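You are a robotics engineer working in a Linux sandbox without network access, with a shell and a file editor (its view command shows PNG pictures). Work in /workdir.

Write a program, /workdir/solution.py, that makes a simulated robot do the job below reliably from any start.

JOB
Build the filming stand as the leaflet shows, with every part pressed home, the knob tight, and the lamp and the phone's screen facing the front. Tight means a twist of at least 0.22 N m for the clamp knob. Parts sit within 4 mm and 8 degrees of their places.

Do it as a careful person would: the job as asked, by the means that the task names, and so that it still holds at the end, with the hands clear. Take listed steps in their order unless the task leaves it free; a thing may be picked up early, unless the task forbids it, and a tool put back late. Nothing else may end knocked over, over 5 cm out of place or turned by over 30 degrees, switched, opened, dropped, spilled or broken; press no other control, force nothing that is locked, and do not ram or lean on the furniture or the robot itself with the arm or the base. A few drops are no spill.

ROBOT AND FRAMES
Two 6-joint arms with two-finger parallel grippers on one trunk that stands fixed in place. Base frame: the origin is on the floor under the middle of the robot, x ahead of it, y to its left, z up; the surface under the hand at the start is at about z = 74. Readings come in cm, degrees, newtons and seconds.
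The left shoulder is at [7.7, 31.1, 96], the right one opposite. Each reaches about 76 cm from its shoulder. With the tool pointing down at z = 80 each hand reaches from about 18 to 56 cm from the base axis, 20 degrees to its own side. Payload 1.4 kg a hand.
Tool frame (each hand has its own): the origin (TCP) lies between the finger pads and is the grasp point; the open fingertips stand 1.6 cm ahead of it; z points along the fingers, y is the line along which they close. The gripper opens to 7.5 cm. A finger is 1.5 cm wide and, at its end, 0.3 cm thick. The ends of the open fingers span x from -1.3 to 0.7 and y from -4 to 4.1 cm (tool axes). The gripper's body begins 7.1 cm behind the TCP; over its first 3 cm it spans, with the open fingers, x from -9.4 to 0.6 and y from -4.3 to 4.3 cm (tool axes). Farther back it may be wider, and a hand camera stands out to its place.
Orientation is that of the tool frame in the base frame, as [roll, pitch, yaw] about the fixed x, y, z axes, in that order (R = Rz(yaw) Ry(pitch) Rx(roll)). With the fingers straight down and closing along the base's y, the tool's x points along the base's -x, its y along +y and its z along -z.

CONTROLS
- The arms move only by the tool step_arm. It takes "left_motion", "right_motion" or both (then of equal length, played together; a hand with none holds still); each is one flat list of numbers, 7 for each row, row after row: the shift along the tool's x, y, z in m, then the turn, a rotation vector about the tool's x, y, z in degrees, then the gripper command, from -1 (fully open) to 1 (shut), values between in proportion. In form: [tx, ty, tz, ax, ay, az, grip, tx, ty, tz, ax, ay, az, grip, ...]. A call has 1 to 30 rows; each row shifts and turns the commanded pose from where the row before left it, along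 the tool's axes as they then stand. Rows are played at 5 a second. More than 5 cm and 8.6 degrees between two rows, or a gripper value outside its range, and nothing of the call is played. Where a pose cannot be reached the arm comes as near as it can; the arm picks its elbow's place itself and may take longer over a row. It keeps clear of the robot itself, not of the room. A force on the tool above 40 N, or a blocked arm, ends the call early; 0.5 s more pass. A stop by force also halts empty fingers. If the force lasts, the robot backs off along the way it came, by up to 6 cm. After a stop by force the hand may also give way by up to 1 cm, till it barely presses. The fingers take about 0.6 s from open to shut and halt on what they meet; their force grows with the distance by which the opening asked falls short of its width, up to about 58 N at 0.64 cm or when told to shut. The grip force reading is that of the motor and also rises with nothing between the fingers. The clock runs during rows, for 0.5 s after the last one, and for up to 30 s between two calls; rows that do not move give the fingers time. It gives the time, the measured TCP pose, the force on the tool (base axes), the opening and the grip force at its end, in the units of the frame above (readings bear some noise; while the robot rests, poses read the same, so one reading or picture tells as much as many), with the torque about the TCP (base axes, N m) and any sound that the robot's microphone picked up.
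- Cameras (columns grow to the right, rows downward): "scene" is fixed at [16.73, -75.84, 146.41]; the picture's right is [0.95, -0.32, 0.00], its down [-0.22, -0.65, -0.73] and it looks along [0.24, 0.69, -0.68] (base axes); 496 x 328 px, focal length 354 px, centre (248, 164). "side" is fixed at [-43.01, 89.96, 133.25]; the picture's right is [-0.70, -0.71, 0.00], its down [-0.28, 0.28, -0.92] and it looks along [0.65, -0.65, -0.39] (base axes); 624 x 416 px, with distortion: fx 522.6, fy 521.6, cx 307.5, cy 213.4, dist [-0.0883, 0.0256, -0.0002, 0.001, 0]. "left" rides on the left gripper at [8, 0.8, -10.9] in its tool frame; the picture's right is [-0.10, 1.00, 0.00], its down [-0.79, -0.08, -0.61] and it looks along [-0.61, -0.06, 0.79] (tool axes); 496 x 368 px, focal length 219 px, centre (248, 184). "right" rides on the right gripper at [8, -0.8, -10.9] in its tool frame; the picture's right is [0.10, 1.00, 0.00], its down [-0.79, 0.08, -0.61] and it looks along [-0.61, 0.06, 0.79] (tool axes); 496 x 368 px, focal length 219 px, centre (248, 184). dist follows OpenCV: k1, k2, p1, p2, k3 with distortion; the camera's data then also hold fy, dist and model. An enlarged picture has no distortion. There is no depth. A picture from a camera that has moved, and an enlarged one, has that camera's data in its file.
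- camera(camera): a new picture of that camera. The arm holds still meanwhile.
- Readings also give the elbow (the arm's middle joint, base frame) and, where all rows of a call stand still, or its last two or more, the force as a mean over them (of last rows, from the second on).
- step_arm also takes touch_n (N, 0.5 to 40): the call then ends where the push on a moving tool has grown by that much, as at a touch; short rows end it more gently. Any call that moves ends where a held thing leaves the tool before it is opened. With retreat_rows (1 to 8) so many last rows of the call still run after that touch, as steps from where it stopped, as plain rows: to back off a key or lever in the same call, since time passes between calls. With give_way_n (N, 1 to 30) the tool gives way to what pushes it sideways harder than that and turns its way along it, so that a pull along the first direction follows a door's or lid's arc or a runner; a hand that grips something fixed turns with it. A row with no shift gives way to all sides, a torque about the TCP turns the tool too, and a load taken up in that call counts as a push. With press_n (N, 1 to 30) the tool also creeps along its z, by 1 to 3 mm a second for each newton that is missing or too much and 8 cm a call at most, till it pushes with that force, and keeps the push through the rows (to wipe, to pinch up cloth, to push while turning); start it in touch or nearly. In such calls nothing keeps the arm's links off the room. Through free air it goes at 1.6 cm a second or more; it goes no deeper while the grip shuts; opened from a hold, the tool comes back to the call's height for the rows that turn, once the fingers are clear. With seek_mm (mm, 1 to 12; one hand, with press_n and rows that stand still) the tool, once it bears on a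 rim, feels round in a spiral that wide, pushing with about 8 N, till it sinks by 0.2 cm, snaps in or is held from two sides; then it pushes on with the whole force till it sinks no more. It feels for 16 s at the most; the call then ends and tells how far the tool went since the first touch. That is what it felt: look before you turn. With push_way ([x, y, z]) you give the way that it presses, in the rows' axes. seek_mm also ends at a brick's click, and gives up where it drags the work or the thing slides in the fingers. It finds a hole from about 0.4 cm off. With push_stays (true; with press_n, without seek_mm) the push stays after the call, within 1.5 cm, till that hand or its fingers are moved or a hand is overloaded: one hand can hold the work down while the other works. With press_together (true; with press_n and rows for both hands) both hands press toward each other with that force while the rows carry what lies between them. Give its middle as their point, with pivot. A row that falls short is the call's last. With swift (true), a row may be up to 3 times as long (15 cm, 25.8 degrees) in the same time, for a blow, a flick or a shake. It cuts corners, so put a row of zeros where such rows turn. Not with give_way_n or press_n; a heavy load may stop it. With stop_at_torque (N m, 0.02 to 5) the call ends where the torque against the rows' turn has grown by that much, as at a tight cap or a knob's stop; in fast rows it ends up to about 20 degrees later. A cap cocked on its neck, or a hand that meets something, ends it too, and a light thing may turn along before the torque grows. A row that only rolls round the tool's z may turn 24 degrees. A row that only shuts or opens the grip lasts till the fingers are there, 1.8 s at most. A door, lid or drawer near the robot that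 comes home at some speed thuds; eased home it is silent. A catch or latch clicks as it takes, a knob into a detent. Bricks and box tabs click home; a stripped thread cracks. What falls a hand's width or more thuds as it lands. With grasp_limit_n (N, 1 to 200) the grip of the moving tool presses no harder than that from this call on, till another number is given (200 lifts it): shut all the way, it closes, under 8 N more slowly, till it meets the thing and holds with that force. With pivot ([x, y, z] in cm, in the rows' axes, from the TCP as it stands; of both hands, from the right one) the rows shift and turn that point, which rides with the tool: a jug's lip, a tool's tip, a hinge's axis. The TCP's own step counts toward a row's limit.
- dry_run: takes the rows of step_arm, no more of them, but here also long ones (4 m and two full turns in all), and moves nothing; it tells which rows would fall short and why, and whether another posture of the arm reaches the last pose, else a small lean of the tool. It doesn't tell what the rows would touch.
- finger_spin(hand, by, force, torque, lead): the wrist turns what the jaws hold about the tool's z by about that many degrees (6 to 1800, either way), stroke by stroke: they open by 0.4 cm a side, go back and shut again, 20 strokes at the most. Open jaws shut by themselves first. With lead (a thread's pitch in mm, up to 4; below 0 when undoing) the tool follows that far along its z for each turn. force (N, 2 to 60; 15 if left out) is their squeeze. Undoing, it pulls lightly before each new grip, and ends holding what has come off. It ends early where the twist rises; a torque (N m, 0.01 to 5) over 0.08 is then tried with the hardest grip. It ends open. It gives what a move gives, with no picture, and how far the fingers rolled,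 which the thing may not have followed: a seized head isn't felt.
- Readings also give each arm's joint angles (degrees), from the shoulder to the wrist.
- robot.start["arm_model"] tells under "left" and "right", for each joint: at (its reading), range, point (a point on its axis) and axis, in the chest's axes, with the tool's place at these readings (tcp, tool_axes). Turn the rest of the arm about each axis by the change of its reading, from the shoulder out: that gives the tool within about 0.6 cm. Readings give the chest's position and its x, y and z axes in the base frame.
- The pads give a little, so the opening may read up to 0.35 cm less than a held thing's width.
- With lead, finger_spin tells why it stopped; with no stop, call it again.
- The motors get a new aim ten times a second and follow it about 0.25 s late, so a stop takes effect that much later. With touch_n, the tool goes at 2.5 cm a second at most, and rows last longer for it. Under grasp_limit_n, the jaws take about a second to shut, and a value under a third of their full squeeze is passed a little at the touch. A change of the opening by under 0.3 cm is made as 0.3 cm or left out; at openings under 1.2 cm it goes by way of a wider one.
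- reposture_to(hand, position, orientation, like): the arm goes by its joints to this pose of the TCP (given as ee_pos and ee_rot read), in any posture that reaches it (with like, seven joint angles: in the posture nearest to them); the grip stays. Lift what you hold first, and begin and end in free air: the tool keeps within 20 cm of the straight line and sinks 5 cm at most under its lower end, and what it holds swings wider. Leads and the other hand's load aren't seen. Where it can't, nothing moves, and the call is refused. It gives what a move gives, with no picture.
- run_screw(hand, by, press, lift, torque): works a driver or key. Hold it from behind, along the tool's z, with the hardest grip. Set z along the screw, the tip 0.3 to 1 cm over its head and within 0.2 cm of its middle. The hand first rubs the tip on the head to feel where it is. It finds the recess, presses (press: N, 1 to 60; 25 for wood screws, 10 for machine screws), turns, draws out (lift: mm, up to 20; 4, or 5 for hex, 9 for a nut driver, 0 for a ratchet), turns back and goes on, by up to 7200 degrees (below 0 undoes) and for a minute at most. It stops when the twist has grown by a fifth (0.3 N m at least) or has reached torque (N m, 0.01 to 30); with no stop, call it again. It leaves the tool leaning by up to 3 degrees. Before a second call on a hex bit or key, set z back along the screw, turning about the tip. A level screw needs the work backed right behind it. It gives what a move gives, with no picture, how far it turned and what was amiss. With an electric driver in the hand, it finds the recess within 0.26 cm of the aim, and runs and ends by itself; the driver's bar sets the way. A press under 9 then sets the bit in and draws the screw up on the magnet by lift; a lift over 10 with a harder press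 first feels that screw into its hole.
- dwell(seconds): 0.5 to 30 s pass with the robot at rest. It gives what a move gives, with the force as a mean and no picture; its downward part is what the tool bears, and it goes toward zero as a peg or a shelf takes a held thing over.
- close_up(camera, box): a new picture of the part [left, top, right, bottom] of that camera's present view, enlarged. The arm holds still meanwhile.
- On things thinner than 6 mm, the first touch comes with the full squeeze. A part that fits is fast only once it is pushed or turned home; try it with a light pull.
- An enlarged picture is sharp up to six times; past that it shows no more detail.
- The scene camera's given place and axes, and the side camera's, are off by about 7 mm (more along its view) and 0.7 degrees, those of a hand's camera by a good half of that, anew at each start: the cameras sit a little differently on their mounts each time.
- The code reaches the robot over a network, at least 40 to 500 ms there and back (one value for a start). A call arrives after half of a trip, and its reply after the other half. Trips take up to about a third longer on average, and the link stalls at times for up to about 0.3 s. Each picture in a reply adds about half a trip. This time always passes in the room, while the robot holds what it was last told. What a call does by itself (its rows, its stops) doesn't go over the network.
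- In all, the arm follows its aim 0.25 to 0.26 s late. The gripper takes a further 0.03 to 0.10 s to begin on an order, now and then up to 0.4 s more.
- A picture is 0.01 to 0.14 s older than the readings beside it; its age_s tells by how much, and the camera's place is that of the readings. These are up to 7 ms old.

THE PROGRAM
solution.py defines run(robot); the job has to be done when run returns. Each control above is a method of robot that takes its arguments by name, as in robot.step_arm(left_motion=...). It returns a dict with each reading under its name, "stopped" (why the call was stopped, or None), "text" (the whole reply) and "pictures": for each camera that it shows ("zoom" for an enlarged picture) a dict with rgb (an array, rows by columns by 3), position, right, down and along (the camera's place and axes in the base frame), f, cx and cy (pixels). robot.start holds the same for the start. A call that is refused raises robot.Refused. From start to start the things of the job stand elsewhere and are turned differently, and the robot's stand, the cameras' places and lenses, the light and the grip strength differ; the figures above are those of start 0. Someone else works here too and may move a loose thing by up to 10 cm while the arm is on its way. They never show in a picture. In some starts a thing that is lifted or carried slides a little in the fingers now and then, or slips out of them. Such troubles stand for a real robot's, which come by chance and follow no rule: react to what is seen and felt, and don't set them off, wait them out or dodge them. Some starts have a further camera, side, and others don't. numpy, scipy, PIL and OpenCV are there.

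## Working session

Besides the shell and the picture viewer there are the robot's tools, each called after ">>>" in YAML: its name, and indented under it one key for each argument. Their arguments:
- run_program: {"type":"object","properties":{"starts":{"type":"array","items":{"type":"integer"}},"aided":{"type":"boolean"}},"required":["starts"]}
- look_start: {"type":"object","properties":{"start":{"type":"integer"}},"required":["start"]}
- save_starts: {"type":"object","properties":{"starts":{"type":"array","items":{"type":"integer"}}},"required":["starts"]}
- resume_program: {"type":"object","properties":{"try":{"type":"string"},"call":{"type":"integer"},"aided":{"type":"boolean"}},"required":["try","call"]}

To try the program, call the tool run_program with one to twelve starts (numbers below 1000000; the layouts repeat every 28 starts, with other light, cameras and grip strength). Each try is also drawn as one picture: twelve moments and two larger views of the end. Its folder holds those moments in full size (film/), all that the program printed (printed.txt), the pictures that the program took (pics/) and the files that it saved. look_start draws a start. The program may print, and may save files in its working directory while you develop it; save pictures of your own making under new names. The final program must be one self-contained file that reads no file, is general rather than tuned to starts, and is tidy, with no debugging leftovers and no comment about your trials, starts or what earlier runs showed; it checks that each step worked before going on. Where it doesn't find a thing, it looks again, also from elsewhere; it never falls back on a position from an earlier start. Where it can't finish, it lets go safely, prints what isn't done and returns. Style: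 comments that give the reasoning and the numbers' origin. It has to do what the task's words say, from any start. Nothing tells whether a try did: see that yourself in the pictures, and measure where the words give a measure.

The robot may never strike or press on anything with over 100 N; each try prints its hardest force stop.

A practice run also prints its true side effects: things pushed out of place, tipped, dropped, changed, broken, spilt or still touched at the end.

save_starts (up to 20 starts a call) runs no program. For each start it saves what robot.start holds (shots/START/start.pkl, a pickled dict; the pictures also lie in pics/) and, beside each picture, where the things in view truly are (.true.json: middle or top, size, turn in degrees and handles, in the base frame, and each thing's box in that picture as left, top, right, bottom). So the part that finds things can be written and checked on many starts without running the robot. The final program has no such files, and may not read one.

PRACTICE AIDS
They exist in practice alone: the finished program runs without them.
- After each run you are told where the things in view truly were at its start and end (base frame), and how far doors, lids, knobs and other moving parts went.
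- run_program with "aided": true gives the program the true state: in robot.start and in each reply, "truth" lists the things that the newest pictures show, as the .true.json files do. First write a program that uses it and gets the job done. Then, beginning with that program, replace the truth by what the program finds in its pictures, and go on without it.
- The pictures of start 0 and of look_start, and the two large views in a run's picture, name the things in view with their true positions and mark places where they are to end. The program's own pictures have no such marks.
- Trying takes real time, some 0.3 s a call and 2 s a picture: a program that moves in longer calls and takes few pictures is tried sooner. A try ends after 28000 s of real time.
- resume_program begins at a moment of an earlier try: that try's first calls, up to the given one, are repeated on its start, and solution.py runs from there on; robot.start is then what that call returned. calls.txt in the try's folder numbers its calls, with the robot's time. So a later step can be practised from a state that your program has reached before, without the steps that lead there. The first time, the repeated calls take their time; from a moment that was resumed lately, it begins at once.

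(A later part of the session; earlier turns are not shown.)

```bash
cd /workdir && cat src/k_job.py src/j_scout.py dev/aid.py dev/harness.py l2 solution.py
```

```text
from j_scout import *

# --------------------------------------------------------------------------------------
# The job.
# --------------------------------------------------------------------------------------
SLIP = spread(0.5, 0.05, 0.5, 2, 9, 2)     # how a thing may slide between the pads, in the tool's axes
NUDGE = spread(0.8, 0.8, 0, 0, 0, 8)       # how a thing may be pushed about on the table
SEATED = spread(0.04, 0.04, 0.04, 0.6, 0.6, 1.5)  # the play of a part in its seat


def in_axes(T, cov):
    return turned(T) @ cov @ turned(T).T


class Job:
    def __init__(self, robot):
        self.robot, self.bench = robot, Bench(robot)
        self.planner, self.scout = Planner(self.bench), Scout(self.bench)
        self.placed, self.built = {}, []

    # ---- looking while at work

    def look_at_load(self, arm):
        """Check that the hand still holds its load, and see how."""
        thing = arm.load
        if arm.width < 0.4:
            raise Trouble(f"the {thing.name} is not in the hand")
        view = self.bench.picture(arm.side, thing.corners)
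        if self.bench.observe(view, thing, jump=SLIP).support < 0.35:
            raise Trouble(f"the {thing.name} does not sit in the hand as it should")

    def look_at_stand(self, arm, points=None, margin=1.0, jump=None, camera=None):
        """Fit the held part and all built parts in one picture, so that the camera's errors cancel."""
        view = self.bench.picture(camera or arm.side, points, margin)
        fits = [self.bench.observe(view, thing, jump=jump if thing.kind is BASE else None) for thing in self.built]
        if arm.load:
            self.bench.observe(view, arm.load, jump=None if camera else SLIP)
        return sum(f.support * f.count for f in fits) / (1 + sum(f.count for f in fits))

    # ---- taking and letting go

    def grasp(self, thing, pick):
        """Come in along the fingers, close them on the thing, and check the width."""
        bench, arm = self.bench, pick.arm
        offered = isinstance(thing.parent, Arm)
        if not offered:
            bench.park(bench.other(arm))
        arm.opening = pick.opening
        bench.go(arm, thing.T @ pick.grasp @ shift(z=-STAND_OFF if offered else -BACK))
        for back in (BACK, 2) if offered else (2,):
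            view = bench.picture(arm.side, thing.corners, 2.5 if back == BACK else 1.5)
            if bench.observe(view, thing, jump=SLIP if offered else NUDGE if thing.parent is bench.room else None).support < 0.35:
                thing.checked = False
                raise Trouble(f"the {thing.name} is not where it was")
            if not arm.line(thing.T @ pick.grasp @ shift(z=-back), 0.3):
                raise Trouble(f"the hand was stopped short of the {thing.name}")
        T = thing.T @ pick.grasp
        arm.settle(T @ shift(z=-2), T[:3, 3], in_axes(T, spread(0.2, 0.15, 0.4, 2, 2, 2)))
        if not arm.line(T, 0.3):
            raise Trouble(f"the hand was stopped short of the {thing.name}")
        arm.settle(T, T[:3, 3], in_axes(T, spread(0.15, 0.12, 0.12, 2, 2, 2)))
        arm.grip(0, thing.kind.squeeze)
        # The pads give, so the opening reads up to 0.35 cm less than the width; foam gives more.
        if not -0.5 - (thing.kind is WINDSCREEN) < arm.width - pick.width < 0.25:
            thing.checked = False
            raise Trouble(f"the fingers did not close on the {thing.name} as planned")

    def take(self, thing, pick):
        """Grasp a thing and lift it clear of where it lay or stood, or have the other hand let go of it."""
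        arm, giver = pick.arm, thing.parent if isinstance(thing.parent, Arm) else None
        self.grasp(thing, pick)
        if giver:
            self.let_go(giver, arm, STAND_OFF)
        else:
            thing.hand_to(arm)
        # The pads square the thing up and centre it.
        middle = apply(thing.local @ pick.grasp, PAD * Z)
        squared = shift(y=-middle[1]) @ about(middle, swing((thing.local @ pick.grasp)[:3, 1], Y)) @ thing.local
        thing.reset(arm, squared, spread(0.15, 0.05, 0.15, 1, 2, 1))
        arm.load = thing
        if giver:
            self.bench.park(giver)
        elif not arm.line(shift(z=3) @ arm.T, 0.3):
            raise Trouble(f"the {thing.name} did not come up freely")
        self.look_at_load(arm)

    def let_go(self, arm, parent, back=BACK):
        """Open just enough to leave, and draw back along the fingers."""
        thing, arm.load = arm.load, None
        if thing:
            thing.hand_to(parent)
        arm.grip(arm.width + 1.2)
        arm.line(arm.T @ shift(z=-back))

    def fetch(self, thing, goal):
        """Get a part into a grasp with which it can be fitted."""
        bench, planner = self.bench, self.planner
        for _ in range(6):
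            if not isinstance(thing.parent, Arm):
                self.scout.inspect(thing)
                pick = planner.pick(thing, goal)
                if pick is None:
                    raise Trouble(f"no way to take the {thing.name}")
                self.take(thing, pick)
            arm = thing.parent
            direct = planner.direct(arm, goal)
            meeting, pick = planner.meeting(arm, goal) if direct.cost > PASS + 4 else (None, None)
            cost = min(direct.cost, pick.cost if pick else np.inf)
            spot = planner.putting(arm, goal) if thing.kind.steady and cost > PUT + 4 else None
            if spot and spot.cost < cost:
                self.set_down(spot)
            elif cost < direct.cost:
                bench.go(arm, meeting @ inv(thing.local))
                self.look_at_load(arm)
                self.take(thing, pick)
            elif cost < np.inf:
                return direct
        raise Trouble(f"no way to carry the {thing.name}")

    def tool_at(self, plan, height):
        """The tool's pose at which its load is this far above its goal."""
        return shift(z=height) @ plan.T @ inv(plan.arm.load.local)

    def height(self, plan):
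        """How far the load is above its goal."""
        return plan.arm.load.middle[2] - apply(plan.T, plan.arm.load.kind.shape.middle)[2]

    def set_down(self, plan):
        bench, arm = self.bench, plan.arm
        thing = arm.load
        bench.go(arm, self.tool_at(plan, 2))
        self.look_at_load(arm)
        arm.line(self.tool_at(plan, 1), 0.2)
        arm.settle(self.tool_at(plan, 1), thing.middle, spread(0.4, 0.4, 0.3, 1.5, 1.5, 3))
        arm.line(self.tool_at(plan, -0.25), 0.12)
        self.let_go(arm, bench.room)
        thing.loosen(spread(0.15, 0.15, 0.5, 4, 4, 2))
        bench.rests_like(thing, plan.T)
        thing.checked = bench.observe(bench.picture(arm.side, thing.corners, 1.5), thing, jump=NUDGE).support > 0.45

    # ---- fitting a part

    def line_up(self, plan):
        """Hold the load's lower end 0.4 cm over its mate's mouth, to within 0.5 mm as the camera sees it."""
        arm, depth = plan.arm, plan.goal.depth
        for gap in (1.0, 0.4):
            mouth = plan.T[:3, 3] + depth * Z
            if abs(self.height(plan) - depth - gap) > 0.3:
                arm.line(self.tool_at(plan, depth + gap), 0.2)
            error = arm.settle(self.tool_at(plan, depth + gap), mouth, spread(0.05, 0.05, 0.2, 1, 1, 1) * (1 + 8 * (gap > 0.5)))
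            self.look_at_stand(arm, np.vstack([plan.goal.parent.corners, arm.load.corners]))
            if gap < 0.5:
                for camera in self.bench.eyes.keys() - SIDES:
                    self.look_at_stand(arm, mouth[None], 6, camera=camera)
                self.look_at_stand(arm, mouth + np.outer((2.5, -1.5), Z), 3)
        return arm.settle(self.tool_at(plan, depth + 0.4), mouth, spread(0.05, 0.05, 0.2, 1, 1, 1))

    def enter(self, plan):
        """Bring the load's lower end into its mate."""
        bench, arm, goal = self.bench, plan.arm, plan.goal
        bench.go(arm, self.tool_at(plan, goal.rise + 1))
        self.look_at_load(arm)
        self.look_at_stand(arm, jump=NUDGE)
        arm.line(self.tool_at(plan, goal.rise), 0.2)
        arm.settle(self.tool_at(plan, goal.rise), plan.T[:3, 3] + goal.depth * Z, spread(0.15, 0.15, 0.4, 2, 2, 2))
        bite = min(goal.depth, 0.9)
        for attempt in range(4):
            self.line_up(plan)
            arm.line(self.tool_at(plan, goal.depth - bite - 0.3), 0.1)
            if self.height(plan) > goal.depth - bite / 2 and attempt % 2:
                arm.play([arm.rest(arm.q)] * 3, press_n=9, seek_mm=4, push_way=(-arm.T[2, :3]).tolist())
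            if self.height(plan) < goal.depth - bite / 2:
                return
            arm.line(shift(z=1) @ arm.T, 0.2)
        raise Trouble(f"the {arm.load.name} does not go in")

    def sink(self, plan):
        """Slide the load down in short strokes, each aimed at the mate's axis anew."""
        arm, stuck = plan.arm, 0
        while stuck < 3 and self.height(plan) > plan.short + 0.25:
            before = self.height(plan)
            arm.line(self.tool_at(plan, max(plan.short - 0.1, before - 2)), 0.2, force=-3 * stuck * Z)
            stuck = stuck + 1 if self.height(plan) > before - 0.15 else 0

    def push(self, arm, most=32):
        """Push straight down, ever harder, until a snap is heard. Returns whether it was."""
        arm.heard.clear()
        for force in (*np.arange(8, most, 6), most):
            if not arm.play([arm.rest(arm.q, -(force - step) * Z) for step in (3, 0, 0)]) or any("snap" in sound for sound in arm.heard):
                break
        arm.play([arm.rest(arm.q, -share * force * Z) for share in (0.5, 0.2)])
        arm.play([arm.rest(arm.q)])
        return any("snap" in sound for sound in arm.heard)

    def seat(self, thing, goal):
        """From now on a part rides on its mate."""
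        symmetry = min(thing.kind.symmetries, key=lambda S: apart(goal.T @ S, thing.T)[1])
        thing.reset(goal.parent, goal.local @ symmetry, SEATED)

    def drag(self, base, path, plan):
        """Slide the base along a path. It is too heavy for one hand, which bears just 1.2 kg of it."""
        bench, arm = self.bench, plan.arm
        self.grasp(base, plan)
        base.hand_to(arm)
        arm.load, pull, reached = base, 3.0, 0
        for _ in range(40):
            lacking = [far + angle / 4 for far, angle in (apart(base.T, T) for T in path)]
            reached = int(np.argmin(lacking))
            if lacking[-1] < 1.2 or arm.width < 2:
                break
            ahead = reached + int(np.argmax(np.r_[lacking[reached + 1:], 9] > 5))
            T, before = path[min(max(ahead, reached + 1), len(path) - 1)] @ inv(base.local), arm.T
            way = (T[:3, 3] - before[:3, 3]) * (1, 1, 0)
            arm.line(T, 0.4, force=pull * way / max(norm(way), 1))
            # The pull that overcomes the base's friction is found by trying.
            short = (T[:3, 3] - arm.T[:3, 3]) @ way / max(norm(way), 1)
            pull = float(np.clip(pull + 1.5 * short, 0, 14))
        base.hand_to(bench.room)
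        arm.load = None
        arm.play([arm.rest(arm.q)] * 2)
        self.let_go(arm, bench.room)
        base.loosen(spread(0.6, 0.6, 1, 5, 5, 3))
        bench.rests_like(base, path[0])
        base.checked = False

    def move_base(self):
        bench, base = self.bench, self.bench.all(BASE)[0]
        self.scout.inspect(base)
        path, blocking = self.planner.base_path(base)
        bench.reserved = [(BASE.body, T) for T in path[::2]]
        for thing in sorted(blocking, key=lambda t: -t.middle[2]):
            self.scout.inspect(thing)
            pick = self.planner.pick(thing)
            self.take(thing, pick)
            self.set_down(self.planner.putting(pick.arm))
        while len(path) > 1:
            plan, far = self.planner.dragging(base, path)
            self.drag(base, path[:far], plan)
            self.scout.inspect(base)
            path = path[far - 1:]
        bench.reserved = [(Shape(box(28, 20, 0, 20, "black", (2, 0)), None), base.T)]
        self.built.append(base)
        return base

    def fit_part(self, kind, goal):
        bench = self.bench
        thing = min((t for t in bench.all(kind) if t not in self.built), key=lambda t: norm(t.middle - goal.T[:3, 3]))
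        plan = self.fetch(thing, goal)
        arm = plan.arm
        self.enter(plan)
        self.sink(plan)
        if goal.finish == "turn":
            self.tighten(plan)
        elif goal.finish == "press":
            if plan.short > 0.1 or wrist_lever(arm.T) > 7:
                self.let_go(arm, goal.parent)
                self.seat(thing, goal)
                thing.loosen(spread(0, 0, 0.3, 1, 1, 1))
                pick = self.planner.pressing(thing)
                arm = pick.arm
                self.grasp(thing, pick)
            self.push(arm)
        self.let_go(arm, goal.parent)
        self.seat(thing, goal)
        self.built.append(thing)
        self.placed[kind] = thing
        self.look_at_stand(arm, thing.corners, 2)

    def tighten(self, plan):
        arm = plan.arm
        arm.take(self.robot.finger_spin(hand=arm.side, by=1800, force=15, torque=0.3, lead=1.25))
        arm.aim = None

    def work(self):
        self.scout.survey()
        base = self.move_base()
        for kind, goal in leaflet(base, self.placed):
            self.fit_part(kind, goal)
        for arm in self.bench.arms.values():
            self.bench.park(arm)
from i_search import *


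class Scout:
    def __init__(self, bench):
        self.bench = bench
"""logging hooks and truth-based scout"""
from harness import *
import k_job
from k_job import Job,Scout,wrist_lever
sl=lambda T:round(math.degrees(math.acos(np.clip(-T[2,2],-1,1))))
def wrap(cls,name,before=None,after=None):
    f=getattr(cls,name)
    def g(self,*a,**k):
        if before: before(self,*a,**k)
        r=f(self,*a,**k)
        if after: after(self,r,*a,**k)
        return r
    setattr(cls,name,g)
def hooks():
    now=lambda j:f"[{j.robot.n} t={j.robot.last['t']:.0f}]"
    wrap(Job,'grasp',lambda j,th,p:log(now(j),'GRASP',th.name,p.arm.side,f'cost {p.cost:.1f} slant {sl(th.T@p.grasp)}','at',th.middle.round(1),'grip',p.grasp[:3,3]),
         lambda j,r,th,p:log('  width',p.arm.width,'want',p.width,'off',between(th.T@p.grasp,p.arm.T)*DEG))
    wrap(Job,'take',None,lambda j,r,th,p:log('  in hand',between(inv(p.grasp),th.local)*DEG,'F',p.arm.reply[p.arm.side+'_ft_force']))
    st=lambda tag:(lambda j,r,p:log(' ',now(j),tag,'off',between(p.T,p.arm.load.T)*DEG,'h %.2f'%j.height(p),'F',p.arm.reply[p.arm.side+'_ft_force']))
    for n in('line_up','enter','sink'): wrap(Job,n,None,st(n))
    wrap(Job,'enter',lambda j,p:log(now(j),'FIT',p.arm.side,f'cost {p.cost:.1f} slant {sl(j.tool_at(p,0))} short {p.short:.1f}'))
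    wrap(Job,'set_down',lambda j,p:log(now(j),'PUT',p.T[:3,3]))
    wrap(Job,'push',None,lambda j,r,arm,**k:log(' ',now(j),'push snap',r,'lever %.1f'%wrist_lever(arm.T)))
    wrap(Job,'fit_part',lambda j,k,g:(save(j,j.robot,k.name),log(now(j),'STEP',k.name)),lambda j,r,k,g:log(now(j),'DONE',k.name,truth_of(j.robot,j.placed[k])))
def truthful(n):
    def survey(s):
        b=s.bench;from_truth(b,n)
        for a in b.arms.values(): b.calibrate_eye(a)
        for a in b.arms.values(): b.park(a)
    def inspect(s,th):
        b=s.bench
        if th.checked: return
        arm=b.go_look(th.middle,26);v=b.picture(arm.side,th.corners,2)
        if hasattr(th,'cands'): disambiguate(b,th,v);th.cands=[0]
        b.observe(v,th,jump=k_job.NUDGE);th.checked=True
    Scout.survey=survey;Scout.inspect=inspect
def main(robot,aided=True):
    try:
        n=int(os.getcwd().split('start')[-1]);hooks()
        if aided: truthful(n)
        r=resumed(robot)
        if r:
            j=r[1];k=len(j.built)-1
            for i,(kind,goal) in enumerate(k_job.leaflet(j.built[0],j.placed)):
                if i>=k: j.fit_part(kind,goal)
        else:
            patch();Job(Proxy(robot)).work()
    except Exception: log(traceback.format_exc())
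from offline import *
import traceback
LOG=open('log.txt','w')
def log(*a): print(*a,file=LOG,flush=True)
DEG=np.array([1,1,1,57.3,57.3,57.3])
class Proxy:
    def __init__(s,r): s._r=r;s.start=r.start;s.Refused=r.Refused;s.n=0;s.last=r.start;s.truth=r.start.get('truth');s.verbose=False
    def __getattr__(s,name):
        f=getattr(s._r,name)
        def call(**k):
            s.n+=1
            try: r=f(**k)
            except s.Refused as e: log('  REFUSED',name,str(e)[:300]);raise
            if r.get('truth'): s.truth=r['truth']
            if 't' in r: s.last=r
            known=('t','stopped','text','pictures','truth','chest position','chest axes')
            extra={a:b for a,b in r.items() if a not in known and not any(a.endswith(e) for e in('_ee_pos','_ee_rot','_ft_force','_ft_torque','_width','_gripper_force','_joint angles','_elbow','_mean force','stops so far',"z of",'of its own'))}
            if r.get('stopped') or extra or s.verbose: log(f'  [{s.n} t={r.get("t")}]',name,{a:b for a,b in k.items() if 'motion' not in a},'stopped:',r.get('stopped'),extra)
            return r
        return call
def from_truth(bench,n):
    T=fulltruth(n%28);things={}
    for t in T:
        k=NAMES[t['name']];C=candidates(t)
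        th=bench.add(k,C[0],spread(.1,.1,.05,.5,.5,1));th.cands=C;th.truthname=t['name']
    return bench.things
def disambiguate(bench,th,view):
    if len(th.cands)==1: return
    view.camera=view.eye.T
    others=[(t.kind.shape,t.T) for t in bench.things if t is not th and t.kind is not WORK_BOARD]
    F=[fit([view],[(th.kind.shape,np.eye(4))],C,spread(.5,.5,.3,2,2,3),others) for C in th.cands]
    i=int(np.argmax([f.support for f in F]));log('  cands',th.name,[round(f.support,2) for f in F])
    th.reset(bench.room,th.cands[i],spread(.1,.1,.1,1,1,2))
    if F[i].support>.4: th.cands=[th.cands[i]]
def truth_of(robot,th):
    c=[t for t in robot.truth or [] if NAMES.get(t['name']) is th.kind]
    if not c: return None
    t=min(c,key=lambda t:norm(t['centre']-th.middle))
    return f"true {t['centre']} yaw {t['yaw']} tilt {t['tilt']} est-true {th.middle-t['centre']}"
COUNT=[0]
def patch():
    obs=Bench.observe
    def observe(self,view,thing,*a,**k):
        T0=thing.T;f=obs(self,view,thing,*a,**k)
        if not hasattr(view,'img'): view.img=None;COUNT[0]+=1;view.no=COUNT[0]
        view.camera=view.eye.T
        view.img=draw(view,[(thing.kind.shape,thing.T if f.support>=.35 else f.T)],[(t.kind.shape,t.T) for t in self.things if t is not thing and t.kind is not WORK_BOARD],img=view.img)
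        cv2.imwrite(f'o{view.no:03d}.jpg',view.img[...,::-1])
        log(f'  o{view.no} [{self.robot.n}] {thing.name} sup {f.support:.2f} n {f.count} d {between(T0,f.T)*DEG}',truth_of(self.robot,thing) or '')
        return f
    Bench.observe=observe
    st=Arm.settle
    def settle(self,T,point,allowed,*a,**k):
        e0=lever(point-self.T[:3,3])@between(self.T,T);n=self.robot.n;r=st(self,T,point,allowed,*a,**k)
        log(f'  settle {self.robot.n-n} calls: {e0*DEG} -> {lever(point-self.T[:3,3])@between(self.T,T)*DEG}');return r
    Arm.settle=settle
import os,json,d_parts
KINDS={k.name:k for k in vars(d_parts).values() if isinstance(k,Kind)}
def save(obj,robot,tag=''):
    class Pk(pickle.Pickler):
        def persistent_id(s,o):
            if isinstance(o,Kind): return ('kind',o.name)
            if isinstance(o,Proxy): return ('robot',0)
    with open(f'cp{robot.n}.pkl','wb') as f: Pk(f).dump((obj,robot.n,robot.truth,robot.last,COUNT[0]))
    log('CHECKPOINT',robot.n,tag)
def resumed(robot):
    """state saved by an earlier try, if this is a resumed one"""
    if 'arm_model' in robot.start: return None
    folder,n=open('/workdir/resume.txt').read().split();robot=Proxy(robot)
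    class Un(pickle.Unpickler):
        def persistent_load(s,p): return KINDS[p[1]] if p[0]=='kind' else robot
    obj,robot.n,robot.truth,robot.last,COUNT[0]=Un(open(f'/workdir/runs/{folder}/cp{n}.pkl','rb')).load();patch()
    return robot,obj
#!/bin/bash
# l2 start [from-pattern] : condensed log
cd /workdir; d=$(ls -d runs/* | grep "start$1\$" | tail -1); echo $d; awk "/${2:-.}/{f=1} f" $d/log.txt | grep -v "${3:-^  o[0-9]\|settle\|cands\|CHECK\|^    \|aid.py}" | sed 's/  */ /g; s/\[ /[/g; s/ \]/]/g; s/\([[ -]\)0\./\1./g' | cut -c1-${4:-200}
import sys; sys.path[:0]=['/workdir/src','/workdir/dev']
import aid
def run(robot): aid.main(robot)
```

```bash
cd /workdir && ./l2 12; ./l2 13; ./l2 16
```

```text
runs/025_start12
[10 t=23] GRASP sleeve left cost .9 slant 0 at [32.8 18.2 75.5] grip [-. -. 1.9]
 width 3.1 want 3.2 off [.06 .01 -.02 -.15 .21 -.02]
 in hand [-.06 -.01 .03 .03 -.6 -.03] F [-.7, -.1, -3.3]
[18 t=37] PUT [33.66 28.44 74.6]
[25 t=49] GRASP base left cost 1.8 slant 25 at [52.1 2.2 76.3] grip [-. 2.2 3.03]
 width 3.8 want 3.8 off [.1 -.11 -.05 .02 -.46 -.03]
[44 t=82] STEP shutter remote
[47 t=91] GRASP shutter remote right cost 1.9 slant 0 at [32.4 -35.9 75.4] grip [-. . 2.25]
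 width 2.9 want 3.0 off [.13 -.03 .01 -.3 -.43 .21]
 in hand [.07 .01 -.08 -.54 .48 -.05] F [.4, -.2, -5.0]
[60 t=108] FIT right cost 1.1 slant 1 short .5
 [82 t=131] line_up off [.01 -.01 1.14 .42 .71 -.3] h 1.14 F [-1.4, -.5, .1]
 [83 t=133] enter off [.03 -.08 . .06 .35 -.14] h .00 F [1.7, .9, 5.7]
 [83 t=133] sink off [.03 -.08 . .06 .35 -.14] h .00 F [1.7, .9, 5.7]
[86 t=136] DONE shutter remote true [34.9, 4.4, 76.7] yaw 89.0 tilt 0 est-true [.11 .02 -.04]
[86 t=136] STEP column
[88 t=140] GRASP column right cost 5.0 slant 4 at [30.7 -22.6 75.9] grip [-.7 . 6.]
 width 1.95 want 2.0 off [-.05 .05 -. -.27 .16 -.08]
 in hand [.02 .02 . -.09 1.58 -.05] F [-1.1, .5, -6.1]
[98 t=158] GRASP column left cost 4.1 slant 46 at [43.3 -.1 86.5] grip [-.06 -. 10.7]
 width 1.95 want 2.0 off [-.01 -.03 -.03 .74 .09 -.34]
 in hand [.14 -.07 -.04 .57 .03 .53] F [-.5, .4, -.3]
[115 t=188] FIT left cost .3 slant 5 short .0
 [132 t=208] line_up off [-.02 -.03 2.65 .51 -.11 -1.01] h 2.65 F [1.0, -.1, -.8]
 [133 t=210] enter off [-.09 -.07 1.3 .33 -.17 -.52] h 1.30 F [3.6, -1.4, 2.1]
 [134 t=212] sink off [-.07 -.02 .19 .36 -.08 -.43] h .19 F [.4, -1.4, 3.1]
 [138 t=216.8] step_arm {} stopped: None {'heard': 'snap'}
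 [140 t=219] push snap True lever 3.0
[143 t=222] DONE column true [40.8, 11.2, 83.6] yaw 89.0 tilt 0 est-true [.17 -.07 .02]
[143 t=222] STEP sleeve
[143 t=222] GRASP sleeve left cost 5.4 slant 20 at [33.5 28.4 75.5] grip [-.24 -. 1.86]
Traceback (most recent call last):
 File "/workdir/src/k_job.py", line 278, in work
 File "/workdir/src/k_job.py", line 248, in fit_part
 File "/workdir/src/k_job.py", line 104, in fetch
 File "/workdir/src/k_job.py", line 71, in take
 File "/workdir/src/k_job.py", line 54, in grasp
f_arm.Trouble: the sleeve is not where it was

runs/025_start13
[10 t=25] GRASP cradle right cost 2.2 slant 1 at [27.8 -5.6 75.5] grip [2.6 .7 2.4]
 width 1.94 want 2.0 off [-.02 . .02 .37 .31 -.13]
 in hand [.09 .02 .13 .42 -.08 -.41] F [.0, -.5, -4.7]
Traceback (most recent call last):
 File "/workdir/src/k_job.py", line 276, in work
 File "/workdir/src/k_job.py", line 235, in move_base
AttributeError: 'NoneType' object has no attribute 'T'

runs/025_start16
[10 t=23] GRASP medium arm left cost .9 slant 1 at [34. 15.2 75.6] grip [. . 1.95]
 width 3.36 want 3.4 off [.05 -.04 -.06 -. .24 .13]
 in hand [-.01 -. -.08 .1 -.3 -.16] F [.5, -.1, -5.1]
[20 t=41] PUT [39.81 33.49 74.6]
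[28 t=57] GRASP base left cost 4.9 slant 10 at [53. 4.8 76.3] grip [.12 2.5 3.09]
 width 3.8 want 3.8 off [.05 .03 .21 -.89 1.1 .06]
[85 t=162] STEP shutter remote
[88 t=172] GRASP shutter remote right cost 3.7 slant 24 at [41.9 -41.3 74.8] grip [-.3 . 2.18]
 width 4.7 want 4.8 off [-.02 -.01 -.05 .21 -.5 .05]
 in hand [-.01 . .01 .29 -.9 .07] F [-1.4, .8, -4.2]
[97 t=188] FIT right cost 1.9 slant 24 short .5
 [116 t=211] line_up off [.02 -.03 .78 .12 -.38 -.46] h .78 F [4.0, 5.1, -.6]
 [117 t=213] enter off [-.04 -.13 -.02 -.28 -.08 -.32] h -.02 F [2.4, 2.3, -.1]
 [117 t=213] sink off [-.04 -.13 -.02 -.28 -.08 -.32] h -.02 F [2.4, 2.3, -.1]
[120 t=216] DONE shutter remote true [42.6, 10.4, 76.7] yaw 8.0 tilt 0 est-true [.19 -.08 -.01]
[120 t=216] STEP column
[122 t=221] GRASP column right cost 5.6 slant 3 at [30.9 -33.5 75.7] grip [-.7 -. 5.94]
 width 1.96 want 2.0 off [-.02 -.02 -.04 -.22 -.31 .42]
 in hand [-.15 .01 -.2 -.66 -1.9 -.1] F [-.9, -.6, -3.9]
[132 t=243] GRASP column left cost 4.9 slant 47 at [32.5 -11.7 84.5] grip [-. .24 10.66]
 width 1.96 want 2.0 off [.05 .08 .02 -.74 .53 -.96]
 in hand [-.22 .08 .31 -.64 .15 .01] F [-2.3, 1.0, .6]
[147 t=271] FIT left cost .8 slant 20 short .0
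 [175 t=306] line_up off [.46 -.24 3.05 -1.51 .08 -.59] h 3.05 F [-.8, -.5, -.5]
 [189 t=318] line_up off [.06 .01 2.72 -.13 1.35 -.19] h 2.71 F [-3.8, 1.8, -4.3]
 [191 t=342.6] step_arm {'press_n': 9, 'seek_mm': 4, 'push_way': [.34798796376449137, .025584438787035216, .9371498351741815]} stopped: None {'the left tool went since the first touch': [-.11, .05, -.
 [203 t=352] line_up off [-. .05 2.65 -.57 .18 1.5] h 2.65 F [-1.1, 1.0, -1.9]
 [204 t=356] enter off [. -.02 1.51 -.31 .03 -.03] h 1.51 F [2.9, .1, 1.0]
 [206 t=359] sink off [.04 -. .24 -.24 -.02 -.08] h .24 F [-4.3, 2.4, 2.2]
 [209 t=362.8] step_arm {} stopped: None {'heard': 'snap'}
 [211 t=365] push snap True lever 1.7
[214 t=368] DONE column true [50.2, 5.5, 83.6] yaw -82.0 tilt 0 est-true [.03 -.08 .05]
[214 t=368] STEP sleeve
[217 t=379] GRASP sleeve left cost 7.7 slant 25 at [41.9 25.8 75.5] grip [-. .3 1.83]
 width 3.12 want 3.2 off [.02 -.07 .06 .17 -.71 .08]
 in hand [.05 -.03 .04 .09 1.24 .25] F [-.4, -.2, -3.4]
[226 t=394] FIT left cost 6.1 slant 27 short 4.6
 [248 t=421] line_up off [.03 -.01 11.74 -.11 .39 .78] h 11.74 F [-2.5, 1.8, -.5]
 [249 t=423] enter off [-. .02 10.15 -.02 .14 .18] h 10.15 F [7.8, -5.5, 1.6]
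 [252 t=428] sink off [-.04 . 4.76 -.22 -.14 .16] h 4.76 F [.6, -.7, 2.4]
[254 t=431] GRASP sleeve right cost 9.5 slant 25 at [50.4 5.3 79.4] grip [-.3 -. 1.83]
 width 3.14 want 3.2 off [.05 .01 .01 -1.02 -.58 -.19]
 [270 t=466.1] step_arm {} stopped: stopped in row 3 (right hand): the arm was blocked; the commanded pose is now the measured one {'stopped in row 3 (right hand)': 'the arm was blocked; the commanded
 [272 t=469] push snap False lever 11.0
[275 t=472] DONE sleeve true [50.2, 5.5, 79.3] yaw 99.0 tilt 0 est-true [.18 -.2 .08]
[275 t=472] STEP short arm
[278 t=484] GRASP short arm left cost 13.8 slant 45 at [58.8 25. 75.6] grip [4.39 . 1.64]
 width 1.72 want 1.76 off [-.21 -.45 -.06 -.48 .93 -.72]
 in hand [-.36 . .1 -.15 -.83 -.59] F [-.1, .1, -4.5]
[297 t=510] PUT [51.41 33.17 74.6]
[310 t=530] GRASP short arm left cost 6.0 slant 25 at [51.2 29.4 75.6] grip [-.3 . 1.88]
 width 3.36 want 3.4 off [-.05 -.21 .1 .07 -.23 -.49]
 in hand [.19 -.04 -.05 -.19 -.04 -.93] F [-.8, .0, -4.0]
[325 t=555] FIT left cost 4.1 slant 25 short 2.6
 [355 t=596] line_up off [.2 -.2 10.32 -.72 .5 -.94] h 10.29 F [-6.2, 3.1, -4.3]
 [356 t=599] enter off [.01 .02 8.42 -.68 .37 -.01] h 8.39 F [10.8, -7.3, .4]
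 [362 t=608] sink off [-.06 -. 2.42 -.39 .37 -.08] h 2.39 F [1.0, -.6, 3.0]
[364 t=611] GRASP short arm right cost 9.2 slant 51 at [53.9 5.8 81.3] grip [-.54 . 1.7]
 [367 t=623.6] step_arm {} stopped: None {'right hand out of reach, approached as far as the arm can': 'row 8 (row 8: joint 4 at its end (1 is at the shoulder); short by 1.4 cm and 2.0 degrees)'}
Traceback (most recent call last):
 File "/workdir/src/k_job.py", line 278, in work
 File "/workdir/src/k_job.py", line 261, in fit_part
 File "/workdir/src/k_job.py", line 49, in grasp
 File "/workdir/src/g_bench.py", line 219, in go
f_arm.Trouble: the right arm was stopped on its way
```

```bash
cd /workdir && ls runs/025_start12 | head -80 | tr '\n' ' '; ls runs/025_start12/film; sed -n 25,46p runs/025_start12/calls.txt | cut -c1-260; ./l2 12 "GRASP base" XXX | head -14
```

```text
calls.txt cp143.pkl cp44.pkl cp86.pkl film film.png log.txt o001.jpg o002.jpg o003.jpg o004.jpg o005.jpg o006.jpg o007.jpg o008.jpg o009.jpg o010.jpg o011.jpg o012.jpg o013.jpg o014.jpg o015.jpg o016.jpg o017.jpg o018.jpg o019.jpg o020.jpg o021.jpg o022.jpg o023.jpg o024.jpg o025.jpg o026.jpg o027.jpg o028.jpg o029.jpg o030.jpg o031.jpg o032.jpg o033.jpg o034.jpg o035.jpg pics printed.txt solution.py 00_0s.png
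01_19s.png
02_36s.png
03_55s.png
04_74s.png
05_94s.png
06_106s.png
07_126s.png
08_151s.png
09_187s.png
10_207s.png
11_234s.png
25 49.1 s close_up
26 53.5 s step_arm
27 53.7 s close_up
28 55.2 s step_arm
29 56.2 s step_arm
30 57.7 s step_arm
31 58.8 s step_arm
32 60.0 s step_arm
33 61.1 s step_arm
34 62.5 s step_arm
35 65.8 s step_arm
36 68.3 s step_arm
37 70.4 s step_arm
38 72.3 s step_arm
39 74.2 s step_arm
40 75.3 s step_arm
41 76.2 s step_arm
42 77.9 s step_arm
43 82.2 s step_arm
44 82.4 s close_up
45 87.5 s step_arm
46 91.2 s step_arm
runs/025_start12
[25 t=49] GRASP base left cost 1.8 slant 25 at [52.1 2.2 76.3] grip [-. 2.2 3.03]
 o7 [27] base sup .74 n 606 d [.02 .18 -.15 .18 .07 .22] true [52.1, 2.2, 76.3] yaw -87.0 tilt 0 est-true [.06 -.04 -.01]
 settle 1 calls: [.19 .3 .01 .05 -.25 .4] -> [-.01 .13 -.02 -.45 .31 .12]
 settle 3 calls: [.22 .02 .12 -.23 -.32 .37] -> [-.11 .06 .01 -.19 .51 -.04]
 width 3.8 want 3.8 off [.1 -.11 -.05 .02 -.46 -.03]
 o8 [44] base sup .80 n 460 d [.61 -.33 -.06 .09 .41 .11] true [38.3, 11.2, 76.3] yaw -91.0 tilt 0 est-true [.04 .03 -.]
CHECKPOINT 44 shutter remote
[44 t=82] STEP shutter remote
 o9 [47] shutter remote sup .83 n 139 d [-1.51 -1.33 -.9 -2.72 .5 -.93] true [31.6, -35.0, 75.4] yaw 7.0 tilt 0 est-true [.78 -.9 -.]
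[47 t=91] GRASP shutter remote right cost 1.9 slant 0 at [32.4 -35.9 75.4] grip [-. . 2.25]
 o10 [49] shutter remote sup .76 n 164 d [.34 .55 .49 -1.11 -1.54 -.01] true [31.6, -35.0, 75.4] yaw 7.0 tilt 0 est-true [.85 -.46 .]
 settle 0 calls: [.13 -. -.01 .18 -.38 .07] -> [.13 -. -.01 .18 -.38 .07]
 settle 6 calls: [.26 -.13 -.03 -.1 -.63 .12] -> [-.12 .03 -.01 .29 .41 -.19]
```

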